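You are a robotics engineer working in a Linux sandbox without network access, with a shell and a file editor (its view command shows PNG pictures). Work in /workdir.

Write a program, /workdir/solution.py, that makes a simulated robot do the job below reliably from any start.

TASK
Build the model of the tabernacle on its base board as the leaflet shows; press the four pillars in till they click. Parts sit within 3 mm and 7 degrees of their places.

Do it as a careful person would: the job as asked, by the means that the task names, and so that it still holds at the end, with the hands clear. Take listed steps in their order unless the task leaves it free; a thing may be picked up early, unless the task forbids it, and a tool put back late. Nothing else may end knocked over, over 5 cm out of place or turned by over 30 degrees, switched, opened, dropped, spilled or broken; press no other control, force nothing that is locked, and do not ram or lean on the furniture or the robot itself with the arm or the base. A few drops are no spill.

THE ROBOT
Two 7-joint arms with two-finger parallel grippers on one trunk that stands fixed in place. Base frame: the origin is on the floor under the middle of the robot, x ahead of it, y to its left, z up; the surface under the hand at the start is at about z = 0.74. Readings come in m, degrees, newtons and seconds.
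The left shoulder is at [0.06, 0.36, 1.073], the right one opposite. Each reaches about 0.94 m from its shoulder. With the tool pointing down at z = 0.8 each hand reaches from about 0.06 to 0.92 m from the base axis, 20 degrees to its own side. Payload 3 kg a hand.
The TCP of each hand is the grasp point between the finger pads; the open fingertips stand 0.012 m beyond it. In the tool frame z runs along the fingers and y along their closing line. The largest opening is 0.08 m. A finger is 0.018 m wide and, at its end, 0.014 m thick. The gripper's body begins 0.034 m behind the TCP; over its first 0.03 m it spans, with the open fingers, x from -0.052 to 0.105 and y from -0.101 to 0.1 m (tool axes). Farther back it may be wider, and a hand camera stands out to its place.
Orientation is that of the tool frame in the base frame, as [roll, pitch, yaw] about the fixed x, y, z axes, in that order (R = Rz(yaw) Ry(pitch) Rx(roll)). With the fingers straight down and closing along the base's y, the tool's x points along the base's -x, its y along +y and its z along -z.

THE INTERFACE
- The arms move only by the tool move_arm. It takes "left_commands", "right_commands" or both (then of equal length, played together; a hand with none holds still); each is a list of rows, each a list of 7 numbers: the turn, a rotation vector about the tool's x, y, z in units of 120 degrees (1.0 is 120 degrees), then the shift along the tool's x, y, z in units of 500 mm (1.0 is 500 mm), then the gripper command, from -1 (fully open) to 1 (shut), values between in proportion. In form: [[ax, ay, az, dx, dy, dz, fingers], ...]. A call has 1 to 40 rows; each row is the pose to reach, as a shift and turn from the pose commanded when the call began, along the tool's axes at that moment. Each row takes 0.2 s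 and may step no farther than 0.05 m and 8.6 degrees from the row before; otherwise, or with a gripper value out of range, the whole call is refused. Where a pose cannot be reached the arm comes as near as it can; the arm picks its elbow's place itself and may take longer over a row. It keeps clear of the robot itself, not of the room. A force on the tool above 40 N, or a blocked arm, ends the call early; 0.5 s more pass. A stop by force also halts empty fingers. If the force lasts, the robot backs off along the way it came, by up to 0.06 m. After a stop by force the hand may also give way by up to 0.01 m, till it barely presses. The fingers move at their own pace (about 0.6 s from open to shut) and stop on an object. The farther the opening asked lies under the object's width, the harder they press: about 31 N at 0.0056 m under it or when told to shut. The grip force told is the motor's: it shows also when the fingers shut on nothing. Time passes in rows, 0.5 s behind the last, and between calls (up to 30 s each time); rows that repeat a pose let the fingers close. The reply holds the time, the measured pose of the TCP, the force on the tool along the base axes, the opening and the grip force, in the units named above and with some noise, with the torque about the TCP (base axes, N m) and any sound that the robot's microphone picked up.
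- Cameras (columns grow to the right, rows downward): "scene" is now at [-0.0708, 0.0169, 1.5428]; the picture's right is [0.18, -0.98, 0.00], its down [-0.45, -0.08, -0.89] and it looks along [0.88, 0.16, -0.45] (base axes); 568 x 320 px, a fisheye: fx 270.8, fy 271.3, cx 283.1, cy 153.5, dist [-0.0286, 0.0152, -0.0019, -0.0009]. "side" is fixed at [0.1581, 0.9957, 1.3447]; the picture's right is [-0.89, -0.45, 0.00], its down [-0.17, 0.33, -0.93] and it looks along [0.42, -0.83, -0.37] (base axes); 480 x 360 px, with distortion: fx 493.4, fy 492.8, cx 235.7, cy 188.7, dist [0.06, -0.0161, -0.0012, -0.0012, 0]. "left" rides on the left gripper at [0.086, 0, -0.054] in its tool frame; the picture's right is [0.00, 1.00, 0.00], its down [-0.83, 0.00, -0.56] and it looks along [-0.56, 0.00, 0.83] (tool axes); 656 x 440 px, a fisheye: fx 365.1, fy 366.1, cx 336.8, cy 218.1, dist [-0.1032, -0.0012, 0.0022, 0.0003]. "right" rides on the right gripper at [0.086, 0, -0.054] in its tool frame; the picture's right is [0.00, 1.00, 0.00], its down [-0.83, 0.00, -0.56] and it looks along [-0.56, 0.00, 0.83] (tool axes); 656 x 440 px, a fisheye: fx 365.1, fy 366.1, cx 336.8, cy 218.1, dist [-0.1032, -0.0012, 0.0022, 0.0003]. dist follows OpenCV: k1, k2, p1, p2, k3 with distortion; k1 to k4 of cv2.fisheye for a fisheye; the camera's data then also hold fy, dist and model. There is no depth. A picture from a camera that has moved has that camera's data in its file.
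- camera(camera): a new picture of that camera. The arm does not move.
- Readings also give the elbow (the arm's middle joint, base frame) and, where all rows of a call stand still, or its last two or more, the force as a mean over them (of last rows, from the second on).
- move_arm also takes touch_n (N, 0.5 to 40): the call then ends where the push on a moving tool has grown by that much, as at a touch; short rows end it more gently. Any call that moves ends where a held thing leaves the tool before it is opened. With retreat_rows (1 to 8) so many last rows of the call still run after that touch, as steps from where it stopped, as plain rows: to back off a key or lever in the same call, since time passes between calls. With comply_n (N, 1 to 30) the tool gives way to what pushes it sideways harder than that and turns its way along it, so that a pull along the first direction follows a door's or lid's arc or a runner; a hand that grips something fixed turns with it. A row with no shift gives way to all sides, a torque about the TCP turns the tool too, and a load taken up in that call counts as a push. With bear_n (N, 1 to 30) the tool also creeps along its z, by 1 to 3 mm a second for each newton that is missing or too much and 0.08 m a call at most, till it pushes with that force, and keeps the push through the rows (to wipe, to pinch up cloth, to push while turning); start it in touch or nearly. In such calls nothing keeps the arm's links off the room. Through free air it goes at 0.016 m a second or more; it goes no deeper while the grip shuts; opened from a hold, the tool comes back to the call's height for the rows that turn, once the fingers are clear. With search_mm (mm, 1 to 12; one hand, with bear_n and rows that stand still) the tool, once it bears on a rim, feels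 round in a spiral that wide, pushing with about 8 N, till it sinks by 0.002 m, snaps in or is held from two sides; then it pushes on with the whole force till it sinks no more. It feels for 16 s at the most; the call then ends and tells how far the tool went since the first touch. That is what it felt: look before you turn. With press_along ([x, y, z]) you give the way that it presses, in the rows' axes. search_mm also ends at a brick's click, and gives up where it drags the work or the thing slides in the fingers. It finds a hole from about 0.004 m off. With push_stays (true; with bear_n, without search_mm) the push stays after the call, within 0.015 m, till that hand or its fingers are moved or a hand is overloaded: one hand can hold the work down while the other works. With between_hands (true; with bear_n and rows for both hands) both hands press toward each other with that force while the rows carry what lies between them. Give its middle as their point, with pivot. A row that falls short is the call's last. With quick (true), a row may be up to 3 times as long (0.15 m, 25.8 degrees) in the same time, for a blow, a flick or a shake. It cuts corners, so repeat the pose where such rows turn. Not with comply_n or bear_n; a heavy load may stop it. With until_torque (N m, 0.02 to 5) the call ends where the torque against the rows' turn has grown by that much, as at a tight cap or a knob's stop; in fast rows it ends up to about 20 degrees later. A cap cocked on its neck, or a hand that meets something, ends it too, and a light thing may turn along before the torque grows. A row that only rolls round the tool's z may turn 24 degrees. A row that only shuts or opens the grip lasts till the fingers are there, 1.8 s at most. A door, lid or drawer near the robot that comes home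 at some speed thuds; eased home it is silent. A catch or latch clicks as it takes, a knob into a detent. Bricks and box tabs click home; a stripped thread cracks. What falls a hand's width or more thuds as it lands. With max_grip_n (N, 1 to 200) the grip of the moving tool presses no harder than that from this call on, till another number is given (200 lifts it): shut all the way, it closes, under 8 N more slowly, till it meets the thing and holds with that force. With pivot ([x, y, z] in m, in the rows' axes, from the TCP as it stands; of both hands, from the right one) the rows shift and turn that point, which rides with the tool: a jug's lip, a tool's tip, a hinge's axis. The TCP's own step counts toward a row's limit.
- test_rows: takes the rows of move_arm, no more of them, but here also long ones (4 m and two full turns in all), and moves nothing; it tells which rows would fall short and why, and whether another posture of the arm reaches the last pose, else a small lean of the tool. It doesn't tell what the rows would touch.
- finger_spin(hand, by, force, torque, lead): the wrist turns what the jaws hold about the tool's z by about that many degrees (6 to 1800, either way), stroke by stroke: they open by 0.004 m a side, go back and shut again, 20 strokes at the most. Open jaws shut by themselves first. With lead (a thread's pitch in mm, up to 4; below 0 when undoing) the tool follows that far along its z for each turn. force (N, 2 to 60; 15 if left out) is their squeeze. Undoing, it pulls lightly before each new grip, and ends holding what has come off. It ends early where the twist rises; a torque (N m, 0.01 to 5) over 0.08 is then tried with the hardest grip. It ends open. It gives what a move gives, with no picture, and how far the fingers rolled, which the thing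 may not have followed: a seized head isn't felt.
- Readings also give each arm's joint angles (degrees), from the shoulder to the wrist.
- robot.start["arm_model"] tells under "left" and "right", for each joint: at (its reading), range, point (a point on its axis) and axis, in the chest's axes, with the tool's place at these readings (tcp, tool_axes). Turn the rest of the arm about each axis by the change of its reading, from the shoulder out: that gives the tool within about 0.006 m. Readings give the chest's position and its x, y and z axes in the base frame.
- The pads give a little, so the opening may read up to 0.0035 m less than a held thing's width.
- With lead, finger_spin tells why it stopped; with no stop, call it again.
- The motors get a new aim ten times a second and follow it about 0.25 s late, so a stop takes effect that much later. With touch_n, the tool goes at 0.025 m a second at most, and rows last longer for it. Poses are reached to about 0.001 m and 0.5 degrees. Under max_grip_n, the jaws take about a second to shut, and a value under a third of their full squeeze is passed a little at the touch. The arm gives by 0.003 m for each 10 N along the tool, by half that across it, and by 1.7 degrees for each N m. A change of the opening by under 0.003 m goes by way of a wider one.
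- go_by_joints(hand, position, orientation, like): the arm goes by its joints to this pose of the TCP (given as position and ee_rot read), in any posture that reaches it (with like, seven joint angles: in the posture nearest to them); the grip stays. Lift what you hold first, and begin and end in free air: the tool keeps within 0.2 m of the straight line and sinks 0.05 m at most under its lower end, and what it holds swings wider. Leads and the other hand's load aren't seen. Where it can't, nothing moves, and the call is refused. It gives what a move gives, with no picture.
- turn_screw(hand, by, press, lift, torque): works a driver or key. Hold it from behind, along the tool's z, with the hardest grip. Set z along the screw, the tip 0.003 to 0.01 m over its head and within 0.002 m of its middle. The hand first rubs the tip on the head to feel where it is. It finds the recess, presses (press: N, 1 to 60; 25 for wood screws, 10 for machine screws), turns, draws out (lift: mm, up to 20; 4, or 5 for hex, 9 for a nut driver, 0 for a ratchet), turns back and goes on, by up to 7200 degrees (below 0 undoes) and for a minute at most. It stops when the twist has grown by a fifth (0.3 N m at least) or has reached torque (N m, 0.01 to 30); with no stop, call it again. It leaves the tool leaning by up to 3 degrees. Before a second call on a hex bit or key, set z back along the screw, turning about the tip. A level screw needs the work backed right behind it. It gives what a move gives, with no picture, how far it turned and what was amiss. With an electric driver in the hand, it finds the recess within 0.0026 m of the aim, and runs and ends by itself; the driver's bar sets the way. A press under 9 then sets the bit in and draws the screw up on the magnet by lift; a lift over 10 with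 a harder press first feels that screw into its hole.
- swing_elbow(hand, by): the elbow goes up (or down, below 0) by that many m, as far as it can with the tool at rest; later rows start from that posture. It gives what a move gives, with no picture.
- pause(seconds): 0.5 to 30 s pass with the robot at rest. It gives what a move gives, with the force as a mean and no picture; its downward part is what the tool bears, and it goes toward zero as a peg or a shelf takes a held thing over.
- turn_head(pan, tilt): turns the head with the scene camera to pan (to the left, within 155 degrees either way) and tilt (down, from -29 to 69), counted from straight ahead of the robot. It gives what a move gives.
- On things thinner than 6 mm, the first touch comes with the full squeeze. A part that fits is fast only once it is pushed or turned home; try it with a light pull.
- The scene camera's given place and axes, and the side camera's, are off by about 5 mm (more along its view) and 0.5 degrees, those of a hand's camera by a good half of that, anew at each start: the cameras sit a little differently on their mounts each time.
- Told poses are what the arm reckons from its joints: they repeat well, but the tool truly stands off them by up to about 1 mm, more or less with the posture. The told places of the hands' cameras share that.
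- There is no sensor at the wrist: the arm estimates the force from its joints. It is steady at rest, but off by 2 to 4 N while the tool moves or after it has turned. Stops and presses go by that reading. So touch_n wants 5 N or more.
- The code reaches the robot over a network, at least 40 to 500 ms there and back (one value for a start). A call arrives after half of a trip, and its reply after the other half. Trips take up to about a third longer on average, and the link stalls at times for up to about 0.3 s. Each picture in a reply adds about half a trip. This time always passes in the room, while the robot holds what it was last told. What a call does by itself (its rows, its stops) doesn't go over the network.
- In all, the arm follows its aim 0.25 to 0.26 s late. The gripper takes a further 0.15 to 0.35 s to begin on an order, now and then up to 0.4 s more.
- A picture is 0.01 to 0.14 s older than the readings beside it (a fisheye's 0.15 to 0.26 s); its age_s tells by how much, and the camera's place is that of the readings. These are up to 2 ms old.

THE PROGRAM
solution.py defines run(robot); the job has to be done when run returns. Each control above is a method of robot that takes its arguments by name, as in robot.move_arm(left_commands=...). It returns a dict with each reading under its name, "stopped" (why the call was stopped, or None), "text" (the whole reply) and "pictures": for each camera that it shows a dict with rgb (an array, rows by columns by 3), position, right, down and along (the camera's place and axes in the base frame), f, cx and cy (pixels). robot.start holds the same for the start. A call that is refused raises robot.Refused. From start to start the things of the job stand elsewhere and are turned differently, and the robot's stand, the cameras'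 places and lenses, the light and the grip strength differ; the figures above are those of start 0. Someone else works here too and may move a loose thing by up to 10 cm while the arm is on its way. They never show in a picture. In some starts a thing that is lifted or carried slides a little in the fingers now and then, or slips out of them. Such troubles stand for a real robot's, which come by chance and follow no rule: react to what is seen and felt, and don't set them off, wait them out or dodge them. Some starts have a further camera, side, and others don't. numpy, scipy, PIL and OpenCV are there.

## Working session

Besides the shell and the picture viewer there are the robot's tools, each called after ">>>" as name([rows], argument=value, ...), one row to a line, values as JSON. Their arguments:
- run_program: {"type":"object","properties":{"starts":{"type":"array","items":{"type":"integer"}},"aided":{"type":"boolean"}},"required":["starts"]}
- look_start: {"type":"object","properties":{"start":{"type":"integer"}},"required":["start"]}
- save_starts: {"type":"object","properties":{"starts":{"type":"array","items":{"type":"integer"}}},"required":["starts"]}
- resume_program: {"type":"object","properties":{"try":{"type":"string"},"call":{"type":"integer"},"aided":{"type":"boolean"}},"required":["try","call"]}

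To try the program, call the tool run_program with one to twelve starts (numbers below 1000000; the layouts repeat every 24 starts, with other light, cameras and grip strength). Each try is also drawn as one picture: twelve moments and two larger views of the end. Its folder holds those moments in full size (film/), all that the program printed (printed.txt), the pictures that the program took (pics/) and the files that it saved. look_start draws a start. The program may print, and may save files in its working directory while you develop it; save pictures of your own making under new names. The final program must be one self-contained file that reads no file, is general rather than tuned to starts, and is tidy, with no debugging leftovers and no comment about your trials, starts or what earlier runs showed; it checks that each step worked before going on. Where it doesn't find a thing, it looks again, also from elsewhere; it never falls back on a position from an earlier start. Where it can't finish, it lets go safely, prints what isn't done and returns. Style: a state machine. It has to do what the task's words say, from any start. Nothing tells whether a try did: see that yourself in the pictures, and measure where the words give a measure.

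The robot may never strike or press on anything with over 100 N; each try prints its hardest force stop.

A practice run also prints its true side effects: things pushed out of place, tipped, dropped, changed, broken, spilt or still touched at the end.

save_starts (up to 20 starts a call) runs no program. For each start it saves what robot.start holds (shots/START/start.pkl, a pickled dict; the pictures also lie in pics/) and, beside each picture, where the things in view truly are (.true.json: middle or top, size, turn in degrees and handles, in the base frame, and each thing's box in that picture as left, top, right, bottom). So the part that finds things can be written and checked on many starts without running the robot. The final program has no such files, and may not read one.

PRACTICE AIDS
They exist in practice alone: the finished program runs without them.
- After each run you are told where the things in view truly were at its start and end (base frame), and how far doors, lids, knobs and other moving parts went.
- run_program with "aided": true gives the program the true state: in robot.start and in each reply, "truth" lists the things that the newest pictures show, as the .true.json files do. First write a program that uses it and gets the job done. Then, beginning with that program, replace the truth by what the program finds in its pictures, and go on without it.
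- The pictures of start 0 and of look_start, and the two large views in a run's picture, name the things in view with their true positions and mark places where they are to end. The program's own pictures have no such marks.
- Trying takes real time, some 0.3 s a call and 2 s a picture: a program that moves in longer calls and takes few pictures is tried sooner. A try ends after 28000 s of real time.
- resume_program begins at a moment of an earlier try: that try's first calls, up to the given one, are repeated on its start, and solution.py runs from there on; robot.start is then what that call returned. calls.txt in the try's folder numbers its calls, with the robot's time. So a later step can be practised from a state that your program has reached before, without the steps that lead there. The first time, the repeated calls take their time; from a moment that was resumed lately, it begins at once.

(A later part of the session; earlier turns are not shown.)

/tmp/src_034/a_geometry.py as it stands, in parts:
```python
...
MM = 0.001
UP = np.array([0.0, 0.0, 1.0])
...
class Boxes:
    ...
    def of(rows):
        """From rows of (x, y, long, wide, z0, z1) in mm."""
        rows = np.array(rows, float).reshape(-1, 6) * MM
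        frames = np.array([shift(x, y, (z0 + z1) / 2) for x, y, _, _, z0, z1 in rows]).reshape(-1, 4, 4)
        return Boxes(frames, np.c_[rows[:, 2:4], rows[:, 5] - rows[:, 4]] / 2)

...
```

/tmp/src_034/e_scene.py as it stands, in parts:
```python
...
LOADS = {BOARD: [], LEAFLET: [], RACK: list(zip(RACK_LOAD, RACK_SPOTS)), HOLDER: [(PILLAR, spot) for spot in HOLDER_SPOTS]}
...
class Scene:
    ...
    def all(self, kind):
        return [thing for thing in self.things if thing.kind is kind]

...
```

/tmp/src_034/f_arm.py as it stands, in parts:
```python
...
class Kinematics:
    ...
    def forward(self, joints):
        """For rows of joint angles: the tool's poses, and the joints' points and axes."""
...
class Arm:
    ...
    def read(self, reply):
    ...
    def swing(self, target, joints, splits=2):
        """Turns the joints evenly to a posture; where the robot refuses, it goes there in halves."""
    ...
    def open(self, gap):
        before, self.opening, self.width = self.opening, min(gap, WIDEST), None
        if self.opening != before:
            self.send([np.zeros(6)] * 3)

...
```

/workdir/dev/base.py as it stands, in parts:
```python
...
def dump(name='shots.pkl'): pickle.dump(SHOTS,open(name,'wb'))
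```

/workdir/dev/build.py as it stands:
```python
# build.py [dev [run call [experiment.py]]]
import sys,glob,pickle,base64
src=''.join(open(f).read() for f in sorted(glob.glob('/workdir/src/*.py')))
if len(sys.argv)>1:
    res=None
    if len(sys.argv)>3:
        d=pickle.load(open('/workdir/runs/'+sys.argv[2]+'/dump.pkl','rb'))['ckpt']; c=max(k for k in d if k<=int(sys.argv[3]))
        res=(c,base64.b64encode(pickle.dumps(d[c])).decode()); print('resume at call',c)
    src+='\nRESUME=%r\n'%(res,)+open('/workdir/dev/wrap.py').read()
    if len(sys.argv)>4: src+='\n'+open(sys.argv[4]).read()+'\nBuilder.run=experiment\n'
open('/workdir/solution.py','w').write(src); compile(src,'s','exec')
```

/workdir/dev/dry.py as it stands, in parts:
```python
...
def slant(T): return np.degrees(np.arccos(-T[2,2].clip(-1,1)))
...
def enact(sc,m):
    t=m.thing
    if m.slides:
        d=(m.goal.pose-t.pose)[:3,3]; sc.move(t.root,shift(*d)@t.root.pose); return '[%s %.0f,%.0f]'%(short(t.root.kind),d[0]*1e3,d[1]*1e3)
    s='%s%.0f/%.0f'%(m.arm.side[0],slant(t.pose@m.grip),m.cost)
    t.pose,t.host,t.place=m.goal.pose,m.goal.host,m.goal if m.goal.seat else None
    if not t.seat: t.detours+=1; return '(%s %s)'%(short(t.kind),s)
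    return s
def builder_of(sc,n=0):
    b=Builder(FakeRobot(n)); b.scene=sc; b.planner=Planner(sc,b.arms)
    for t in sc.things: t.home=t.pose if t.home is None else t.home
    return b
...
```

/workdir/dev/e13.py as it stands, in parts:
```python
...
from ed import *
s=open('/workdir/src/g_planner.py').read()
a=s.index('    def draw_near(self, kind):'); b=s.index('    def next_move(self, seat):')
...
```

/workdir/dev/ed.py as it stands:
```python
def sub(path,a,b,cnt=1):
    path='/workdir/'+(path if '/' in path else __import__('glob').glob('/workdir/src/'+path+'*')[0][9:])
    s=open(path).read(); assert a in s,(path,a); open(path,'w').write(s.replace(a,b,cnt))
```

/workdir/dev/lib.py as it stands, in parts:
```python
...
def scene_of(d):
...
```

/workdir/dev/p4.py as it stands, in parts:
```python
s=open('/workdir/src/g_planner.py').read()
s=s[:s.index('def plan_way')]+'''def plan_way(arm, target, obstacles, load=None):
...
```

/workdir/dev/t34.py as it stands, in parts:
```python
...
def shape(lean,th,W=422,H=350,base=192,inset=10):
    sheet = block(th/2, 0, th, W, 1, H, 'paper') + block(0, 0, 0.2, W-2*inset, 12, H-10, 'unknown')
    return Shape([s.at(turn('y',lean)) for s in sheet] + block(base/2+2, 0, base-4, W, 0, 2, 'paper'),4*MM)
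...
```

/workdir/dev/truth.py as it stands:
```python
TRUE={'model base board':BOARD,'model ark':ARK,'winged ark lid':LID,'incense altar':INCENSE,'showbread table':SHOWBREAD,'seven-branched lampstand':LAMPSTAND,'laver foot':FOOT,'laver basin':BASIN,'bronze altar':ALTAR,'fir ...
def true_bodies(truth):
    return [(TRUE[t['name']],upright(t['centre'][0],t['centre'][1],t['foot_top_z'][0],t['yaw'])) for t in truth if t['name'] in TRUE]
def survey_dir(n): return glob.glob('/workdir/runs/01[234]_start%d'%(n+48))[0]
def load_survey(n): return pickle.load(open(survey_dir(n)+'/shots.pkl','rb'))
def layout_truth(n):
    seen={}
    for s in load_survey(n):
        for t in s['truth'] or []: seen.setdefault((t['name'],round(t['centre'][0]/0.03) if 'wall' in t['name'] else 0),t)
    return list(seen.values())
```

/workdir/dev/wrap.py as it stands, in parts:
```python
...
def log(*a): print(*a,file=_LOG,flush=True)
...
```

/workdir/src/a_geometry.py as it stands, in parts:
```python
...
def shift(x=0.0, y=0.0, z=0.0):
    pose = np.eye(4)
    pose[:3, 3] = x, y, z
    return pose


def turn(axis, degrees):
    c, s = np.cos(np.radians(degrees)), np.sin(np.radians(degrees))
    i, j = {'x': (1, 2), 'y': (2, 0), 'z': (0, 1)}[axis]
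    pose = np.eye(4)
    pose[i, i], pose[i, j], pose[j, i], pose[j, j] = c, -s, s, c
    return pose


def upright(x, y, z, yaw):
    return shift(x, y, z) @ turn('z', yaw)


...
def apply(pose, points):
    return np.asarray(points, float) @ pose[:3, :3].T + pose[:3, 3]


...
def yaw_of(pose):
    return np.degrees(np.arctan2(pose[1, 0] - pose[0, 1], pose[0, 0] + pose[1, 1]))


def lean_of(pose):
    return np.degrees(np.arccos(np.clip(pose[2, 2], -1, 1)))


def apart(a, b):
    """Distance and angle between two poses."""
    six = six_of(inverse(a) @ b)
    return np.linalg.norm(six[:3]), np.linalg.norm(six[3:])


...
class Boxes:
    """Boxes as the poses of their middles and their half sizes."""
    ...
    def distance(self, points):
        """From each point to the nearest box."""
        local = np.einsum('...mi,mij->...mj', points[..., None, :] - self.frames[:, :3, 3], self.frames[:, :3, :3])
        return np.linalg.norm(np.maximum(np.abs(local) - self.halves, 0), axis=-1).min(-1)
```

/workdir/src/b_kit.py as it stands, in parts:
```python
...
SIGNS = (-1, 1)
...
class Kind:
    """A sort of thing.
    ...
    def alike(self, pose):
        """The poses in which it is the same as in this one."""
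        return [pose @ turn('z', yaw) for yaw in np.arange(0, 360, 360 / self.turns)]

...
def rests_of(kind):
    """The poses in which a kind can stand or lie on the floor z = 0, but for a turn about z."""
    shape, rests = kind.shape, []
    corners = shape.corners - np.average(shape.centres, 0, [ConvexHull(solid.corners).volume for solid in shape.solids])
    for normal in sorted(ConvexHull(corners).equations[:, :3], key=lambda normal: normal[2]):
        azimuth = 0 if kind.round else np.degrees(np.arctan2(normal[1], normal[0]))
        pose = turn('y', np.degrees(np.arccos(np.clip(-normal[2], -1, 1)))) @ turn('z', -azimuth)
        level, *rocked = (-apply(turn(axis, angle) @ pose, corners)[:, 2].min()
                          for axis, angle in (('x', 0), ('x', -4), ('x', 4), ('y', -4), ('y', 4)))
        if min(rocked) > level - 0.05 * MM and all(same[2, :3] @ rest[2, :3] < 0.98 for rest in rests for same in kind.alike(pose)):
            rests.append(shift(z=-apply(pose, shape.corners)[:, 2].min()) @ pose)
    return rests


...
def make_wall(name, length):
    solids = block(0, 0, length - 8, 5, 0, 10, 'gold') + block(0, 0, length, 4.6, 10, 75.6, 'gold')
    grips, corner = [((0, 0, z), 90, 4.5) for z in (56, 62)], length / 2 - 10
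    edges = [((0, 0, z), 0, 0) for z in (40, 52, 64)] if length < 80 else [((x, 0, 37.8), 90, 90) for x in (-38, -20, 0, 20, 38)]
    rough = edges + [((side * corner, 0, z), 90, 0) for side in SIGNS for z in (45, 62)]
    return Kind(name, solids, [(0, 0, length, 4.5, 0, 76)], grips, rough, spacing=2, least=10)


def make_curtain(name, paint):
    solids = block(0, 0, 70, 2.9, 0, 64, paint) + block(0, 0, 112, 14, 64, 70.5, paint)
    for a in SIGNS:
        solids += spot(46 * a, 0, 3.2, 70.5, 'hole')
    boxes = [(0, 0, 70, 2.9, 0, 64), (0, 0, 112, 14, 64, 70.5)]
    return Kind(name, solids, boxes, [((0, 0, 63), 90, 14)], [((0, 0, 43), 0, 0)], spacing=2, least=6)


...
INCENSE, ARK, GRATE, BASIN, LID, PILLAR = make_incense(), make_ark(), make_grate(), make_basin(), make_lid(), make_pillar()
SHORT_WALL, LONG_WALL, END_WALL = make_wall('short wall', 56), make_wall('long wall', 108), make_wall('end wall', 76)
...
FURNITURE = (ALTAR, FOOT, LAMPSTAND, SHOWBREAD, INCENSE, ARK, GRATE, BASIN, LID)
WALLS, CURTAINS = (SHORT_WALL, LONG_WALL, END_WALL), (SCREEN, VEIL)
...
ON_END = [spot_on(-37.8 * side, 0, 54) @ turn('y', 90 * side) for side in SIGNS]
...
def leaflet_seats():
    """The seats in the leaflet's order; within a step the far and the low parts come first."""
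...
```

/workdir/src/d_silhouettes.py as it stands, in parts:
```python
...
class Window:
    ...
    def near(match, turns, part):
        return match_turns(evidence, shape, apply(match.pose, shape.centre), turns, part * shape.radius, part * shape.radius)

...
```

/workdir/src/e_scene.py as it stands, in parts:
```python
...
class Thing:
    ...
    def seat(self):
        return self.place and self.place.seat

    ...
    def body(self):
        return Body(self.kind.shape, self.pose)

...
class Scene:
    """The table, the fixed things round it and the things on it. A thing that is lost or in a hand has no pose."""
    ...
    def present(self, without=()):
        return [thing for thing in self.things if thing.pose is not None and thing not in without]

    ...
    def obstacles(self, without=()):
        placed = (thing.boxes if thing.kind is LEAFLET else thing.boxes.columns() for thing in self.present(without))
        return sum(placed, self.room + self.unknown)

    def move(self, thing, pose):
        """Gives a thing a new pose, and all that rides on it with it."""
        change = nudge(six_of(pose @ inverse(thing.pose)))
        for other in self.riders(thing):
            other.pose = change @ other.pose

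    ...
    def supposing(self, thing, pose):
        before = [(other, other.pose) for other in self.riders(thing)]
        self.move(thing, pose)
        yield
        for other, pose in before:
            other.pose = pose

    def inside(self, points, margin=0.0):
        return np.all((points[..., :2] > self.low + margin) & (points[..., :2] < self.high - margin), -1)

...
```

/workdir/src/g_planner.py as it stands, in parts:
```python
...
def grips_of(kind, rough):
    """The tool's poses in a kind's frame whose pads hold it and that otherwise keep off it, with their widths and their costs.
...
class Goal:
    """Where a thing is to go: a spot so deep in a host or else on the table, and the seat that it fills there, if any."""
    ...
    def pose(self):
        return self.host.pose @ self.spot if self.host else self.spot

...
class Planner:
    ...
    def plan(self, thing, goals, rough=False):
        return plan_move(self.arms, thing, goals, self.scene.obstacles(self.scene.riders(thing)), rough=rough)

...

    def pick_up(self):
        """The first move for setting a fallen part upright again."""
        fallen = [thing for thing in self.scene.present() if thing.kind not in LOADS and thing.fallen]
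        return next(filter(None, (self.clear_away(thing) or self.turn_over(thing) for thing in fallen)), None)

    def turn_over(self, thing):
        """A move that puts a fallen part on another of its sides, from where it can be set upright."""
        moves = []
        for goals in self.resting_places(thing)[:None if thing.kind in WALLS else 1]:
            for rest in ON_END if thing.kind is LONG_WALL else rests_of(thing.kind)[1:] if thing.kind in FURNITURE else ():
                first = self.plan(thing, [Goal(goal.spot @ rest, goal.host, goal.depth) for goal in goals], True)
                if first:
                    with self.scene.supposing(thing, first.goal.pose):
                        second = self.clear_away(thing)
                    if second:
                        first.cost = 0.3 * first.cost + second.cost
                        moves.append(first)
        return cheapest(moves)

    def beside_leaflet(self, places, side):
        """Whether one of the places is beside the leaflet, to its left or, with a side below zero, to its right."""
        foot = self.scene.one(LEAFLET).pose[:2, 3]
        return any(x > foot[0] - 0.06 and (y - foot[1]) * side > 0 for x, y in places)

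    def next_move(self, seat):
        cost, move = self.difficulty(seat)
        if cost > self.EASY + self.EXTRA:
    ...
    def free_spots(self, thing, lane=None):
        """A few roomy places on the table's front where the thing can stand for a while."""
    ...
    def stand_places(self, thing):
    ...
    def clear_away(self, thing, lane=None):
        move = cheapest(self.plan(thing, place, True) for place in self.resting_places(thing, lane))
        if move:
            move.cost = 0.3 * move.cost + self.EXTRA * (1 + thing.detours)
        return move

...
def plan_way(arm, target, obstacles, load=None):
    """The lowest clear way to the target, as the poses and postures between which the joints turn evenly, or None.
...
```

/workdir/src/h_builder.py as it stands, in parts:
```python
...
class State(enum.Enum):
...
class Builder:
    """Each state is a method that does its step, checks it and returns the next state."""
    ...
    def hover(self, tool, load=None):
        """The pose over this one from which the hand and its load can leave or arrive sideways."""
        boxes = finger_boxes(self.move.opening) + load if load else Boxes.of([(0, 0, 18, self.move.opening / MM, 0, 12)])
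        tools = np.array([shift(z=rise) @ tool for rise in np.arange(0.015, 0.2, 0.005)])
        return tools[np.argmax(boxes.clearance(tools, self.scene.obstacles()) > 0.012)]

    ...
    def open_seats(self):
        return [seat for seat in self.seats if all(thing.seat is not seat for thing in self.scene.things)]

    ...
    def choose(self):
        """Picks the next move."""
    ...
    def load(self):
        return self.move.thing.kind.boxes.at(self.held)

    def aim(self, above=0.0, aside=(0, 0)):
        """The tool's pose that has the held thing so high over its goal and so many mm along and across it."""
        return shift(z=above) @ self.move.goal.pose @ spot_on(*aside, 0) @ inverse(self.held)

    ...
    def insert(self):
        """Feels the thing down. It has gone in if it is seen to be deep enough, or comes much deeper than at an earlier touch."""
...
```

```bash
cd /workdir && export OMP_NUM_THREADS=1 OPENBLAS_NUM_THREADS=1 && cat > dev/t48.py <<'EOF'
# planning coverage for fallen things: t48.py seed count [kinds]
import sys; sys.path.insert(0,'dev')
from dry import *
rng=np.random.default_rng(int(sys.argv[1])); names=eval(sys.argv[3]) if len(sys.argv)>3 else None
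CK={r:pickle.load(open(r+'/dump.pkl','rb'))['ckpt'] for r in sorted(glob.glob('runs/034_*'))}
cases=[]
for r,ck in CK.items():
    ks=sorted(ck)
    for a,b in zip(ks,ks[1:]):
        for i,(x,y) in enumerate(zip(ck[a]['things'],ck[b]['things'])):
            if x[3] is None and y[3] is not None and (not names or x[0] in names): cases.append((r,a,i,y[1]))
def lay(sc,t,goal):
    for _ in range(200):
        rests=rests_of(t.kind); rests=[r for r in rests if lean_of(r)>20]; w=np.array([1.0 if lean_of(r)<135 else 0.15 for r in rests]); rest=rests[rng.choice(len(rests),p=w/w.sum())]
        f=0 if rng.random()<0.6 else rng.random()
        yaw=rng.uniform(0,360); R=turn('z',yaw)@rest
        if t.kind in WALLS+CURTAINS: R=turn('z',yaw_of(t.pose)+rng.choice([0,180])+rng.normal()*12)@rest
        xy=(1-f)*t.pose[:2,3]+f*goal[:2,3]+rng.normal(size=2)*0.01+apply(R,t.kind.shape.centre)[:2]-R[:2,3]
        P=shift(*xy-apply(R,t.kind.shape.centre)[:2],sc.top)@R
        others=sum((o.boxes for o in sc.present([t])),Boxes.of([]))
        for z in (0,13.1,19.1):
            Q=shift(z=z*MM)@P
            d=others.distance(apply(Q,t.kind.shape.points)+0.3*MM*UP).min()
            if d>0 and sc.inside(Q[:3,3],0.01) and (z==0 or others.distance(np.r_[apply(Q,t.kind.shape.centre)[:2],sc.top+(z-1)*MM][None])[0]==0): return Q,z
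    return None,None
for n in range(int(sys.argv[2])):
    r,a,i,goal=cases[rng.integers(len(cases))]; sc=scene_of(CK[r][a]); t=sc.things[i]
    P,z=lay(sc,t,goal)
    if P is None: continue
    t.pose,t.host=P,None; b=builder_of(sc,0); t0=time.time(); out=''; c=t.body.centre*1e3; lean=lean_of(P)
    b.seats=leaflet_seats()
    for th in sc.things:
        if th.place: th.place.seat=[s for s in b.seats if s.kind is th.kind and np.allclose(s.spot,th.place.seat.spot)][0]
    b.sounds+=['snap']*sum(x.seat is not None for x in sc.all(PILLAR)); b.preparations={}
    for k in range(5):
        if not t.fallen or b.choose() is not State.APPROACH: break
        m=b.move; sl=slant(m.goal.pose@m.grip); out+=' '+enact(sc,m)+'>%.0f'%sl
        if m.goal.seat and m.thing.kind is PILLAR: b.sounds.append('snap')
    print('OK  ' if not t.fallen else 'FAIL',r[-3:],a,t.kind.name,'z%d lean %.0f at %.0f,%.0f:'%(z,lean,c[0],c[1]),out,'%.0fs'%(time.time()-t0),flush=True)
EOF
(timeout 500 python3 dev/t48.py 1 24 "['short wall','long wall','end wall','red screen','purple veil']" > /tmp/o1 2>&1 &  timeout 500 python3 dev/t48.py 2 30 "['pillar','bronze altar','laver foot','lampstand','showbread table','incense altar','ark','fire grate','laver basin','ark lid']" > /tmp/o2 2>&1; wait); cat /tmp/o1 /tmp/o2 | grep -v "^no way"
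```

```text
FAIL 133 866 purple veil z0 lean 180 at 661,51:  1s
FAIL 133 637 long wall z0 lean 180 at 610,113:  r20/7>20 l0/1>0 l0/0>0 1s
FAIL 131 739 short wall z0 lean 90 at 559,134:  l0/0>0 2s
FAIL 130 793 long wall z0 lean 180 at 710,129:  1s
FAIL 133 866 purple veil z0 lean 180 at 686,50:  1s
FAIL 133 833 red screen z13 lean 72 at 649,154:  0s
FAIL 131 829 red screen z19 lean 72 at 699,-144:  l0/1>0 1s
OK   139 838 short wall z13 lean 90 at 531,79:  (shor l45/5)>45 0s
FAIL 131 739 short wall z0 lean 90 at 600,45:  l0/0>0 7s
OK   131 659 long wall z0 lean 180 at 620,189:  (long r50/9)>40 (long l60/8)>30 0s
FAIL 136 719 long wall z0 lean 180 at 594,97:  r5/1>5 r0/1>0 l0/0>0 1s
FAIL 131 659 long wall z0 lean 180 at 621,184:  l15/5>15 l1/1>0 l0/0>0 1s
FAIL 139 728 short wall z19 lean 90 at 769,-82:  r5/1>5 r1/0>0 r0/0>0 l5/1>5 6s
FAIL 133 601 short wall z13 lean 90 at 630,120:  r5/2>5 r15/5>15 1s
OK   135 622 long wall z13 lean 90 at 618,79:  (long l55/4)>35 0s
OK   139 838 short wall z13 lean 90 at 545,140:  (shor l40/6)>50 0s
OK   133 866 purple veil z13 lean 72 at 677,85:  (purp l32/3)>40 0s
OK   138 681 long wall z13 lean 90 at 604,84:  (long r50/6)>40 0s
OK   130 719 end wall z0 lean 90 at 677,-3:  (end l15/6)>75 0s
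OK   132 845 long wall z0 lean 180 at 706,139:  (long l50/9)>40 (long l45/8)>45 2s
FAIL 138 312 fire grate z0 lean 126 at 770,-476:  r5/0>5 [HOLDER 42,4]>5 (lid r0/7)>0 r5/0>5 53s
OK   132 402 lampstand z0 lean 78 at 832,-429:  (lamp r16/6)>65 1s
OK   137 362 ark lid z0 lean 112 at 809,-416:  (lid r23/5)>31 (lid l35/6)>25 3s
OK   134 123 laver foot z0 lean 90 at 640,-72:  (foot r35/5)>55 2s
OK   138 512 pillar z19 lean 89 at 777,-312:  r0/0>0 (pill r28/5)>65 1s
OK   137 477 pillar z0 lean 89 at 514,-355:  (pill r44/4)>45 1s
FAIL 136 392 fire grate z0 lean 130 at 662,-349:  [LEAF -0,45]>20 r25/4>25 r5/0>5 [LEAF 0,-45]>35 39s
OK   135 256 ark z0 lean 127 at 608,-133:  (lamp r0/3)>0 (ark r47/8)>80 20s
OK   135 256 ark z0 lean 98 at 620,-140:  (ark r30/6)>70 0s
OK   131 86 bronze altar z0 lean 90 at 786,-461:  (altar r10/7)>10 (altar l30/7)>60 7s
OK   134 303 lampstand z0 lean 78 at 543,82:  (lamp r38/6)>40 0s
OK   139 546 ark lid z0 lean 61 at 576,-397:  (lid r20/8)>70 1s
OK   132 304 incense altar z0 lean 88 at 572,-120:  (ince r33/5)>55 1s
FAIL 138 83 bronze altar z0 lean 90 at 770,-541:  [RACK 180,8]>0 r15/3>15 r0/0>0 r0/0>0 r5/0>5 219s
OK   136 438 laver basin z0 lean 90 at 891,-458:  (basin r25/7)>65 2s
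FAIL 135 497 pillar z19 lean 89 at 727,-223:  r0/0>0 5s
FAIL 139 282 incense altar z19 lean 88 at 725,-127:  r5/0>5 r0/0>0 [LEAF -1,-41]>40 54s
OK   133 395 ark lid z0 lean 90 at 574,-171:  (lid r45/6)>45 0s
OK   130 87 bronze altar z0 lean 90 at 822,-480:  (altar r0/6)>0 (altar r15/8)>75 6s
OK   131 283 lampstand z0 lean 78 at 577,-103:  (lamp r23/4)>55 1s
OK   135 383 ark lid z0 lean 103 at 580,-176:  (lid l58/6)>45 0s
OK   132 497 ark lid z0 lean 103 at 783,-431:  (lid r8/6)>35 (lid r25/7)>35 4s
OK   132 272 showbread table z0 lean 86 at 555,-30:  (show l21/5)>65 1s
OK   139 596 pillar z19 lean 89 at 652,-283:  (pill r46/4)>45 0s
OK   136 238 showbread table z0 lean 124 at 625,-228:  r0/0>0 (show r49/9)>75 20s
OK   139 251 showbread table z19 lean 86 at 685,-114:  (show r31/5)>55 1s
OK   138 137 laver foot z19 lean 90 at 728,-233:  (foot r20/6)>70 1s
OK   137 477 pillar z19 lean 89 at 574,-458:  (pill r20/5)>75 0s
OK   130 87 bronze altar z0 lean 90 at 838,-482:  (altar r0/5)>0 (altar r40/6)>50 7s
OK   136 649 pillar z19 lean 89 at 644,-307:  (pill r41/4)>50 1s
```

```bash
cd /workdir && export OMP_NUM_THREADS=1 OPENBLAS_NUM_THREADS=1 && cat > /tmp/e.py <<'EOF'
import sys; sys.path.insert(0,'dev')
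from ed import sub
s=open('src/g_planner.py').read()
a=s.index('    def pick_up(self)'); b=s.index('    def beside_leaflet(self')
s=s[:a]+'''    def pick_up(self):
        """The first move of the shortest way to set a fallen part upright again."""
        fallen = [thing for thing in self.scene.present() if thing.kind not in LOADS and thing.fallen]
        return next(filter(None, (self.set_upright(thing, stops) for stops in range(3) for thing in fallen)), None)

    def set_upright(self, thing, stops):
        """The first move for setting a part upright, if it is laid down so many times on the way to be gripped anew."""
        if not stops:
            return self.clear_away(thing)
        firsts = filter(None, (self.plan(thing, goals, True) for goals in self.lying_places(thing)))
        for first in sorted(firsts, key=lambda move: move.cost)[:8 // stops]:
            with self.scene.supposing(thing, first.goal.pose):
                if self.set_upright(thing, stops - 1):
                    return first
        return None

    def lying_places(self, thing):
        """For each way in which the thing can lie on the table or stand on end in the rack, the goals that turn it there."""
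        kind = thing.kind
        rests = [shift(*-apply(rest, kind.shape.centre)[:2]) @ rest for rest in rests_of(kind) if 45 < lean_of(rest) < 135]
        places = [[Goal(upright(*spot, self.scene.top, yaw) @ rest) for yaw in range(0, 360, 45) for rest in kind.alike(side)]
                  for spot in self.free_spots(thing)[:2] for side in rests]
        return places + [[Goal(goal.spot @ end, goal.host, goal.depth) for goal in goals for end in ON_END]
                         for goals in self.stand_places(thing) if kind is LONG_WALL]

'''+s[b:]
s=s.replace('''[Goal(upright(*spot, self.scene.top, yaw) @ rest) for yaw in range(0, 360, 45) for rest in kind.alike(side)]
                  for spot in self.free_spots(thing)[:2] for side in rests]''','''[Goal(upright(*spot, self.scene.top, yaw) @ same) for yaw in range(0, 360, 45) for same in kind.alike(rest)]
                  for spot in self.free_spots(thing)[:2] for rest in rests]''')
open('src/g_planner.py','w').write(s)
sub('b','''    edges = [((0, 0, z), 0, 0) for z in (40, 52, 64)] if length < 80 else [((x, 0, 37.8), 90, 90) for x in (-38, -20, 0, 20, 38)]
    rough = edges + [((side * corner, 0, z), 90, 0) for side in SIGNS for z in (45, 62)]''',
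'''    rough = [((0, 0, z), 0, 0) for z in (25, 40, 54, 66) if length < 80] + [((k * corner, 0, 37.8), 90, 90) for k in (-0.9, -0.5, 0, 0.5, 0.9)]
    rough += [((side * corner, 0, z), 90, 0) for side in SIGNS for z in (45, 62)]''')
sub('b','''    return Kind(name, solids, boxes, [((0, 0, 63), 90, 14)], [((0, 0, 43), 0, 0)], spacing=2, least=6)''',
'''    rough = [((0, 0, z), 0, 0) for z in (30, 43)] + [((x, 0, 35.2), 90, 90) for x in (-22, 0, 22)]
    return Kind(name, solids, boxes, [((0, 0, 63), 90, 14)], rough, spacing=2, least=6)''')
sub('dev/t48.py',"rests=[r for r in rests if lean_of(r)>20]","rests=[r for r in rests if 20<lean_of(r)<(150 if t.kind in WALLS+CURTAINS else 181)]")
sub('dev/t48.py',"if not t.fallen or b.choose() is not State.APPROACH: break\n        m=b.move;","m=t.fallen and b.planner.pick_up()\n        if not m: break\n        pass;")
EOF
python3 /tmp/e.py; cat > /tmp/a.py <<'EOF'
import sys; sys.path.insert(0,'dev')
from lib import *
for k in FURNITURE+(PILLAR,)+WALLS+CURTAINS: print(k.name,[round(lean_of(r)) for r in rests_of(k)],len(grips_of(k,True)[0]),np.unique(grips_of(k,True)[1].round(4))*1e3)
EOF
python3 /tmp/a.py; (timeout 500 python3 dev/t48.py 1 30 "['short wall','long wall','end wall','red screen','purple veil']" > /tmp/o1 2>&1 &  timeout 500 python3 dev/t48.py 2 30 "['pillar','bronze altar','laver foot','lampstand','showbread table','incense altar','ark','fire grate','laver basin','ark lid']" > /tmp/o2 2>&1; wait); cat /tmp/o1; grep -c OK /tmp/o2; grep -v OK /tmp/o2
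```

```text
bronze altar [0, 90, 180] 11288 [40. 46. 48. 52. 54. 56. 58. 60. 62. 64.]
laver foot [0, 90, 180] 6512 [18. 20. 22.]
lampstand [0, 78, 83, 83, 90, 180] 2160 [ 4.  6. 12. 18. 24. 28. 32. 36. 38. 40. 42.]
showbread table [0, 86, 86, 124, 124, 180] 3024 [18. 24. 28. 30. 32. 34. 36.]
incense altar [0, 88, 180] 2880 [16. 20. 22. 24.]
ark [0, 72, 98, 127, 180] 3198 [18. 22. 24. 26. 28. 30. 32. 34. 36. 38.]
fire grate [0, 113, 126, 126, 130, 130, 180] 1460 [16.2 18.  20. ]
laver basin [0, 90, 180] 9152 [32.2 34. ]
ark lid [0, 60, 61, 90, 90, 103, 112, 112, 118, 118, 165, 180] 2620 [11.4 18.  24.  28.  30.  32.  34.  36. ]
pillar [0, 89] 1276 [14.]
short wall [0, 90, 90, 180] 1554 [ 4.5  6.  56.  76. ]
long wall [0, 90, 90, 180] 800 [ 4.5  6.  76. ]
end wall [0, 90, 90, 180] 1362 [ 4.5  6.  76. ]
red screen [0, 72, 85, 180] 540 [14. 70. 72.]
purple veil [0, 72, 85, 180] 540 [14. 70. 72.]
OK   133 866 purple veil z13 lean 72 at 647,163:  (purp l27/4)>45 0s
OK   130 793 long wall z19 lean 90 at 672,-141:  (long r40/5)>50 0s
OK   132 810 short wall z0 lean 90 at 552,112:  (shor r0/0)>0 (shor r50/7)>40 2s
FAIL 131 701 end wall z0 lean 90 at 682,106:  1s
FAIL 137 558 short wall z19 lean 90 at 695,-45:  3s
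OK   133 833 red screen z13 lean 85 at 684,97:  (red l30/12)>62 (red l52/6)>20 1s
FAIL 139 947 red screen z19 lean 72 at 724,-141:  1s
FAIL 138 892 purple veil z19 lean 72 at 717,-71:  0s
FAIL 132 883 red screen z0 lean 72 at 783,21:  0s
OK   138 820 long wall z19 lean 90 at 683,-73:  (long l50/5)>40 0s
OK   135 622 long wall z13 lean 90 at 621,143:  (long l55/6)>35 0s
FAIL 138 892 purple veil z19 lean 72 at 720,-62:  0s
OK   139 804 end wall z19 lean 90 at 656,15:  (end l25/6)>65 0s
OK   139 873 long wall z19 lean 90 at 645,-46:  (long r45/5)>45 0s
OK   130 669 long wall z0 lean 90 at 657,-2:  (long l35/5)>55 0s
OK   136 790 short wall z19 lean 90 at 635,-88:  (shor l25/6)>25 (shor r0/0)>0 (shor l45/9)>45 5s
OK   139 765 long wall z19 lean 90 at 742,-102:  (long l35/5)>55 0s
OK   135 585 short wall z0 lean 90 at 621,10:  (shor r5/2)>5 (shor r70/7)>20 1s
FAIL 130 850 red screen z13 lean 72 at 663,165:  1s
OK   133 637 long wall z0 lean 90 at 609,28:  (long r40/6)>50 0s
FAIL 131 624 short wall z0 lean 90 at 672,104:  1s
23
FAIL 138 312 fire grate z0 lean 126 at 770,-476:  2s
FAIL 136 392 fire grate z0 lean 130 at 662,-349:  1s
FAIL 135 256 ark z0 lean 127 at 608,-133:  5s
FAIL 138 83 bronze altar z0 lean 90 at 770,-541:  4s
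FAIL 135 497 pillar z19 lean 89 at 727,-223:  1s
FAIL 139 282 incense altar z19 lean 88 at 725,-127:  2s
FAIL 136 238 showbread table z0 lean 124 at 625,-228:  26s
```

```bash
cd /workdir && export OMP_NUM_THREADS=1 OPENBLAS_NUM_THREADS=1 && cat > /tmp/e.py <<'EOF'
import sys; sys.path.insert(0,'dev')
from ed import sub
sub('b',"(('x', 0), ('x', -4), ('x', 4), ('y', -4), ('y', 4))","(('x', 0), ('x', -14), ('x', 14), ('y', -14), ('y', 14))")
sub('b',"level - 0.05 * MM","level - 0.1 * MM")
sub('b','can stand or lie on the floor','can firmly stand or lie on the floor')
sub('dev/build.py',"    if len(sys.argv)>4:","    if os.environ.get('DROP'): src+='\\nDROP=%s\\n'%os.environ['DROP']+open('/workdir/dev/drop.py').read()\n    if len(sys.argv)>4:")
sub('dev/build.py',"import sys,","import os,sys,")
EOF
python3 /tmp/e.py; python3 /tmp/a.py | cut -d']' -f1
cat > dev/drop.py <<'EOF'
# ======== practice hook: let things go on purpose. DROP=dict(steps=(..), p=chance, rise=share of drops during the rise)
_carry=Builder.carry; _RNG=[]; _DONE=set()
def _dcarry(s):
    m=s.move; arm=m.arm
    if not _RNG: _RNG.append(np.random.default_rng(int(abs(s.scene.low[0]*1e3+m.goal.pose[0,3]*1e6))+DROP.get('seed',0)))
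    rng=_RNG[0]
    if m.goal.seat and id(m.thing) not in _DONE and m.goal.seat.step in DROP.get('on',DROP['steps']):
        _DONE.add(id(m.thing))
        if rng.random()<DROP['p']:
            top=s.hover(arm.pose,s.load()); f=rng.uniform(0.15,1)
            if rng.random()<DROP['rise']:
                P=shift(z=f*max(0.03,(top-arm.pose)[2,3]))@arm.pose; mode='rise'
            else:
                arm.move(top,0.06); way=plan_way(arm,s.hover(s.aim(),s.load()),s.scene.obstacles(),s.load()) or []
                J=[arm.joints]+[j for _,j in way]; f=rng.uniform(0,0.7); k=f*(len(J)-1); i=int(k); mode='way'
                for pose,j in way[:i]:
                    if max(np.divide(apart(arm.pose,pose),(2*MM,1)))>1: arm.swing(pose,j)
                j=J[i]+(k-i)*(J[min(i+1,len(J)-1)]-J[i]); P=arm.kinematics.forward(j[None])[0][0]
                if max(np.divide(apart(arm.pose,P),(2*MM,1)))>1: arm.swing(P,j)
            arm.move(P,0.06); log('DROPPING',m.thing.kind.name,mode,'%.2f'%f,'at',(arm.pose@s.held)[:3,3]*1e3); print('[%d] drop %s %s'%(_CALLS[0],m.thing.kind.name,mode),end='; ')
            arm.open(arm.width+3.5*MM); raise Dropped
    return _carry(s)
Builder.carry=_dcarry
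_init=Builder.__init__
def _dinit(s,r):
    _init(s,r); s._all=s.seats; s.preparations={k:v for k,v in s.preparations.items() if k in DROP['steps']}; s._skip=[x for x in s.seats if x.step not in DROP['steps']]
Builder.__init__=_dinit
_open=Builder.open_seats
Builder.open_seats=lambda s:[x for x in _open(s) if x not in s._skip]
_sb2=Builder.setback
def _dsb(s,what,state):
    r=_sb2(s,what,state); s.setbacks=min(s.setbacks,20) if _CALLS[0]<2200 else 99
    if state is State.FINISH and s.open_seats():
        lost=[t for t in s.scene.things if t.pose is None]
        kind=lost[0].kind if lost else next((t.kind for t in s.scene.present() if t.kind not in LOADS and t.fallen and any(x.kind is t.kind for x in s.open_seats())),s.open_seats()[0].kind)
        for t in lost: s.scene.things.remove(t)
        s.scene.unknown=Boxes.of([])
        s._skip+=[x for x in s.open_seats() if x.kind is kind][-1:]+[x for x in s.open_seats() if x.host is kind or (kind is PILLAR and x.step==6)]
        print('  SKIP',kind.name); return State.CHOOSE
    return r
Builder.setback=_dsb
_rec=Scene.recognise
def _drec(s,views,thing,near,goals):
    t0=time.process_time(); _rec(s,views,thing,near,goals)
    tr=[(t['name'],t.get('middle')) for t in (_TRUTH[0] or []) if t.get('middle') and np.linalg.norm(np.array(t['middle'][:2])-near[:2])<0.08]
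    log('RECOGNISED',thing.kind.name,None if thing.pose is None else (thing.body.centre*1e3,'lean %.0f'%lean_of(thing.pose),thing.host and thing.host.kind.name),'%.0fs'%(time.process_time()-t0),tr)
Scene.recognise=_drec
EOF
cat dev/truth.py | head -20; python3 - <<'EOF'
import json,glob
f=glob.glob('/workdir/shots/0/pics/*.true.json')[0]; d=json.load(open(f)); print(str(d)[:500])
EOF
```

```text
bronze altar [0, 90, 180
laver foot [0, 90, 180
lampstand [0, 78, 83, 83, 90
showbread table [0, 86, 86, 124, 124, 180
incense altar [0, 88, 180
ark [0, 72, 98, 127, 180
fire grate [0, 113, 126, 126, 130, 130
laver basin [0, 180
ark lid [0, 60, 61, 90, 103, 104, 112, 112, 169
pillar [89
short wall [90
long wall [90
end wall [90
red screen [72, 85, 180
purple veil [72, 85, 180
TRUE={'model base board':BOARD,'model ark':ARK,'winged ark lid':LID,'incense altar':INCENSE,'showbread table':SHOWBREAD,'seven-branched lampstand':LAMPSTAND,'laver foot':FOOT,'laver basin':BASIN,'bronze altar':ALTAR,'fire grate':GRATE,'end wall panel':END_WALL,'short wall panel':SHORT_WALL,'long wall panel':LONG_WALL,'purple veil panel':VEIL,'red screen panel':SCREEN}
def true_bodies(truth):
    return [(TRUE[t['name']],upright(t['centre'][0],t['centre'][1],t['foot_top_z'][0],t['yaw'])) for t in truth if t['name'] in TRUE]
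def survey_dir(n): return glob.glob('/workdir/runs/01[234]_start%d'%(n+48))[0]
def load_survey(n): return pickle.load(open(survey_dir(n)+'/shots.pkl','rb'))
def layout_truth(n):
    seen={}
    for s in load_survey(n):
        for t in s['truth'] or []: seen.setdefault((t['name'],round(t['centre'][0]/0.03) if 'wall' in t['name'] else 0),t)
    return list(seen.values())
{'time_s': 0.0, 'things': [{'name': 'model base board', 'centre': [0.755, -0.108, 0.755], 'size': [0.364, 0.15, 0.03], 'yaw': -90.0, 'tilt': 0, 'foot_top_z': [0.74, 0.77], 'box': [176, 190, 276, 256]}, {'name': 'model ark', 'centre': [0.616, 0.153, 0.752], 'size': [0.024, 0.054, 0.025], 'yaw': 39.0, 'tilt': 0, 'foot_top_z': [0.74, 0.765], 'box': [218, 266, 233, 283]}, {'name': 'winged ark lid', 'centre': [0.691, -0.37, 0.753], 'size': [0.018, 0.03, 0.026], 'yaw': 150.0, 'tilt': 0, 'foot_top_z': 
```

```bash
cd /workdir && wc -l src/*.py && cat dev/drop.py && cat dev/build.py
```

```text
   290 src/a_geometry.py
   276 src/b_kit.py
   277 src/c_edges.py
   184 src/d_silhouettes.py
   261 src/e_scene.py
   182 src/f_arm.py
   436 src/g_planner.py
   505 src/h_builder.py
  2411 total
# ======== practice hook: let things go on purpose. DROP=dict(steps=(..), p=chance, rise=share of drops during the rise)
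_carry=Builder.carry; _RNG=[]; _DONE=set()
def _dcarry(s):
    m=s.move; arm=m.arm
    if not _RNG: _RNG.append(np.random.default_rng(int(abs(s.scene.low[0]*1e3+m.goal.pose[0,3]*1e6))+DROP.get('seed',0)))
    rng=_RNG[0]
    if m.goal.seat and id(m.thing) not in _DONE and m.goal.seat.step in DROP.get('on',DROP['steps']):
        _DONE.add(id(m.thing))
        if rng.random()<DROP['p']:
            top=s.hover(arm.pose,s.load()); f=rng.uniform(0.15,1)
            if rng.random()<DROP['rise']:
                P=shift(z=f*max(0.03,(top-arm.pose)[2,3]))@arm.pose; mode='rise'
            else:
                arm.move(top,0.06); way=plan_way(arm,s.hover(s.aim(),s.load()),s.scene.obstacles(),s.load()) or []
                J=[arm.joints]+[j for _,j in way]; f=rng.uniform(0,0.7); k=f*(len(J)-1); i=int(k); mode='way'
                for pose,j in way[:i]:
                    if max(np.divide(apart(arm.pose,pose),(2*MM,1)))>1: arm.swing(pose,j)
                j=J[i]+(k-i)*(J[min(i+1,len(J)-1)]-J[i]); P=arm.kinematics.forward(j[None])[0][0]
                if max(np.divide(apart(arm.pose,P),(2*MM,1)))>1: arm.swing(P,j)
            arm.move(P,0.06); log('DROPPING',m.thing.kind.name,mode,'%.2f'%f,'at',(arm.pose@s.held)[:3,3]*1e3); print('[%d] drop %s %s'%(_CALLS[0],m.thing.kind.name,mode),end='; ')
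            arm.open(arm.width+3.5*MM); raise Dropped
    return _carry(s)
Builder.carry=_dcarry
_init=Builder.__init__
def _dinit(s,r):
    _init(s,r); s._all=s.seats; s.preparations={k:v for k,v in s.preparations.items() if k in DROP['steps']}; s._skip=[x for x in s.seats if x.step not in DROP['steps']]
Builder.__init__=_dinit
_open=Builder.open_seats
Builder.open_seats=lambda s:[x for x in _open(s) if x not in s._skip]
_sb2=Builder.setback
def _dsb(s,what,state):
    r=_sb2(s,what,state); s.setbacks=min(s.setbacks,20) if _CALLS[0]<2200 else 99
    if state is State.FINISH and s.open_seats():
        lost=[t for t in s.scene.things if t.pose is None]
        kind=lost[0].kind if lost else next((t.kind for t in s.scene.present() if t.kind not in LOADS and t.fallen and any(x.kind is t.kind for x in s.open_seats())),s.open_seats()[0].kind)
        for t in lost: s.scene.things.remove(t)
        s.scene.unknown=Boxes.of([])
        s._skip+=[x for x in s.open_seats() if x.kind is kind][-1:]+[x for x in s.open_seats() if x.host is kind or (kind is PILLAR and x.step==6)]
        print('  SKIP',kind.name); return State.CHOOSE
    return r
Builder.setback=_dsb
_rec=Scene.recognise
def _drec(s,views,thing,near,goals):
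    t0=time.process_time(); _rec(s,views,thing,near,goals)
    tr=[(t['name'],t.get('middle')) for t in (_TRUTH[0] or []) if t.get('middle') and np.linalg.norm(np.array(t['middle'][:2])-near[:2])<0.08]
    log('RECOGNISED',thing.kind.name,None if thing.pose is None else (thing.body.centre*1e3,'lean %.0f'%lean_of(thing.pose),thing.host and thing.host.kind.name),'%.0fs'%(time.process_time()-t0),tr)
Scene.recognise=_drec
# build.py [dev [run call [experiment.py]]]
import os,sys,glob,pickle,base64
src=''.join(open(f).read() for f in sorted(glob.glob('/workdir/src/*.py')))
if len(sys.argv)>1:
    res=None
    if len(sys.argv)>3:
        d=pickle.load(open('/workdir/runs/'+sys.argv[2]+'/dump.pkl','rb'))['ckpt']; c=max(k for k in d if k<=int(sys.argv[3]))
        res=(c,base64.b64encode(pickle.dumps(d[c])).decode()); print('resume at call',c)
    src+='\nRESUME=%r\n'%(res,)+open('/workdir/dev/wrap.py').read()
    if os.environ.get('DROP'): src+='\nDROP=%s\n'%os.environ['DROP']+open('/workdir/dev/drop.py').read()
    if len(sys.argv)>4: src+='\n'+open(sys.argv[4]).read()+'\nBuilder.run=experiment\n'
open('/workdir/solution.py','w').write(src); compile(src,'s','exec')
```

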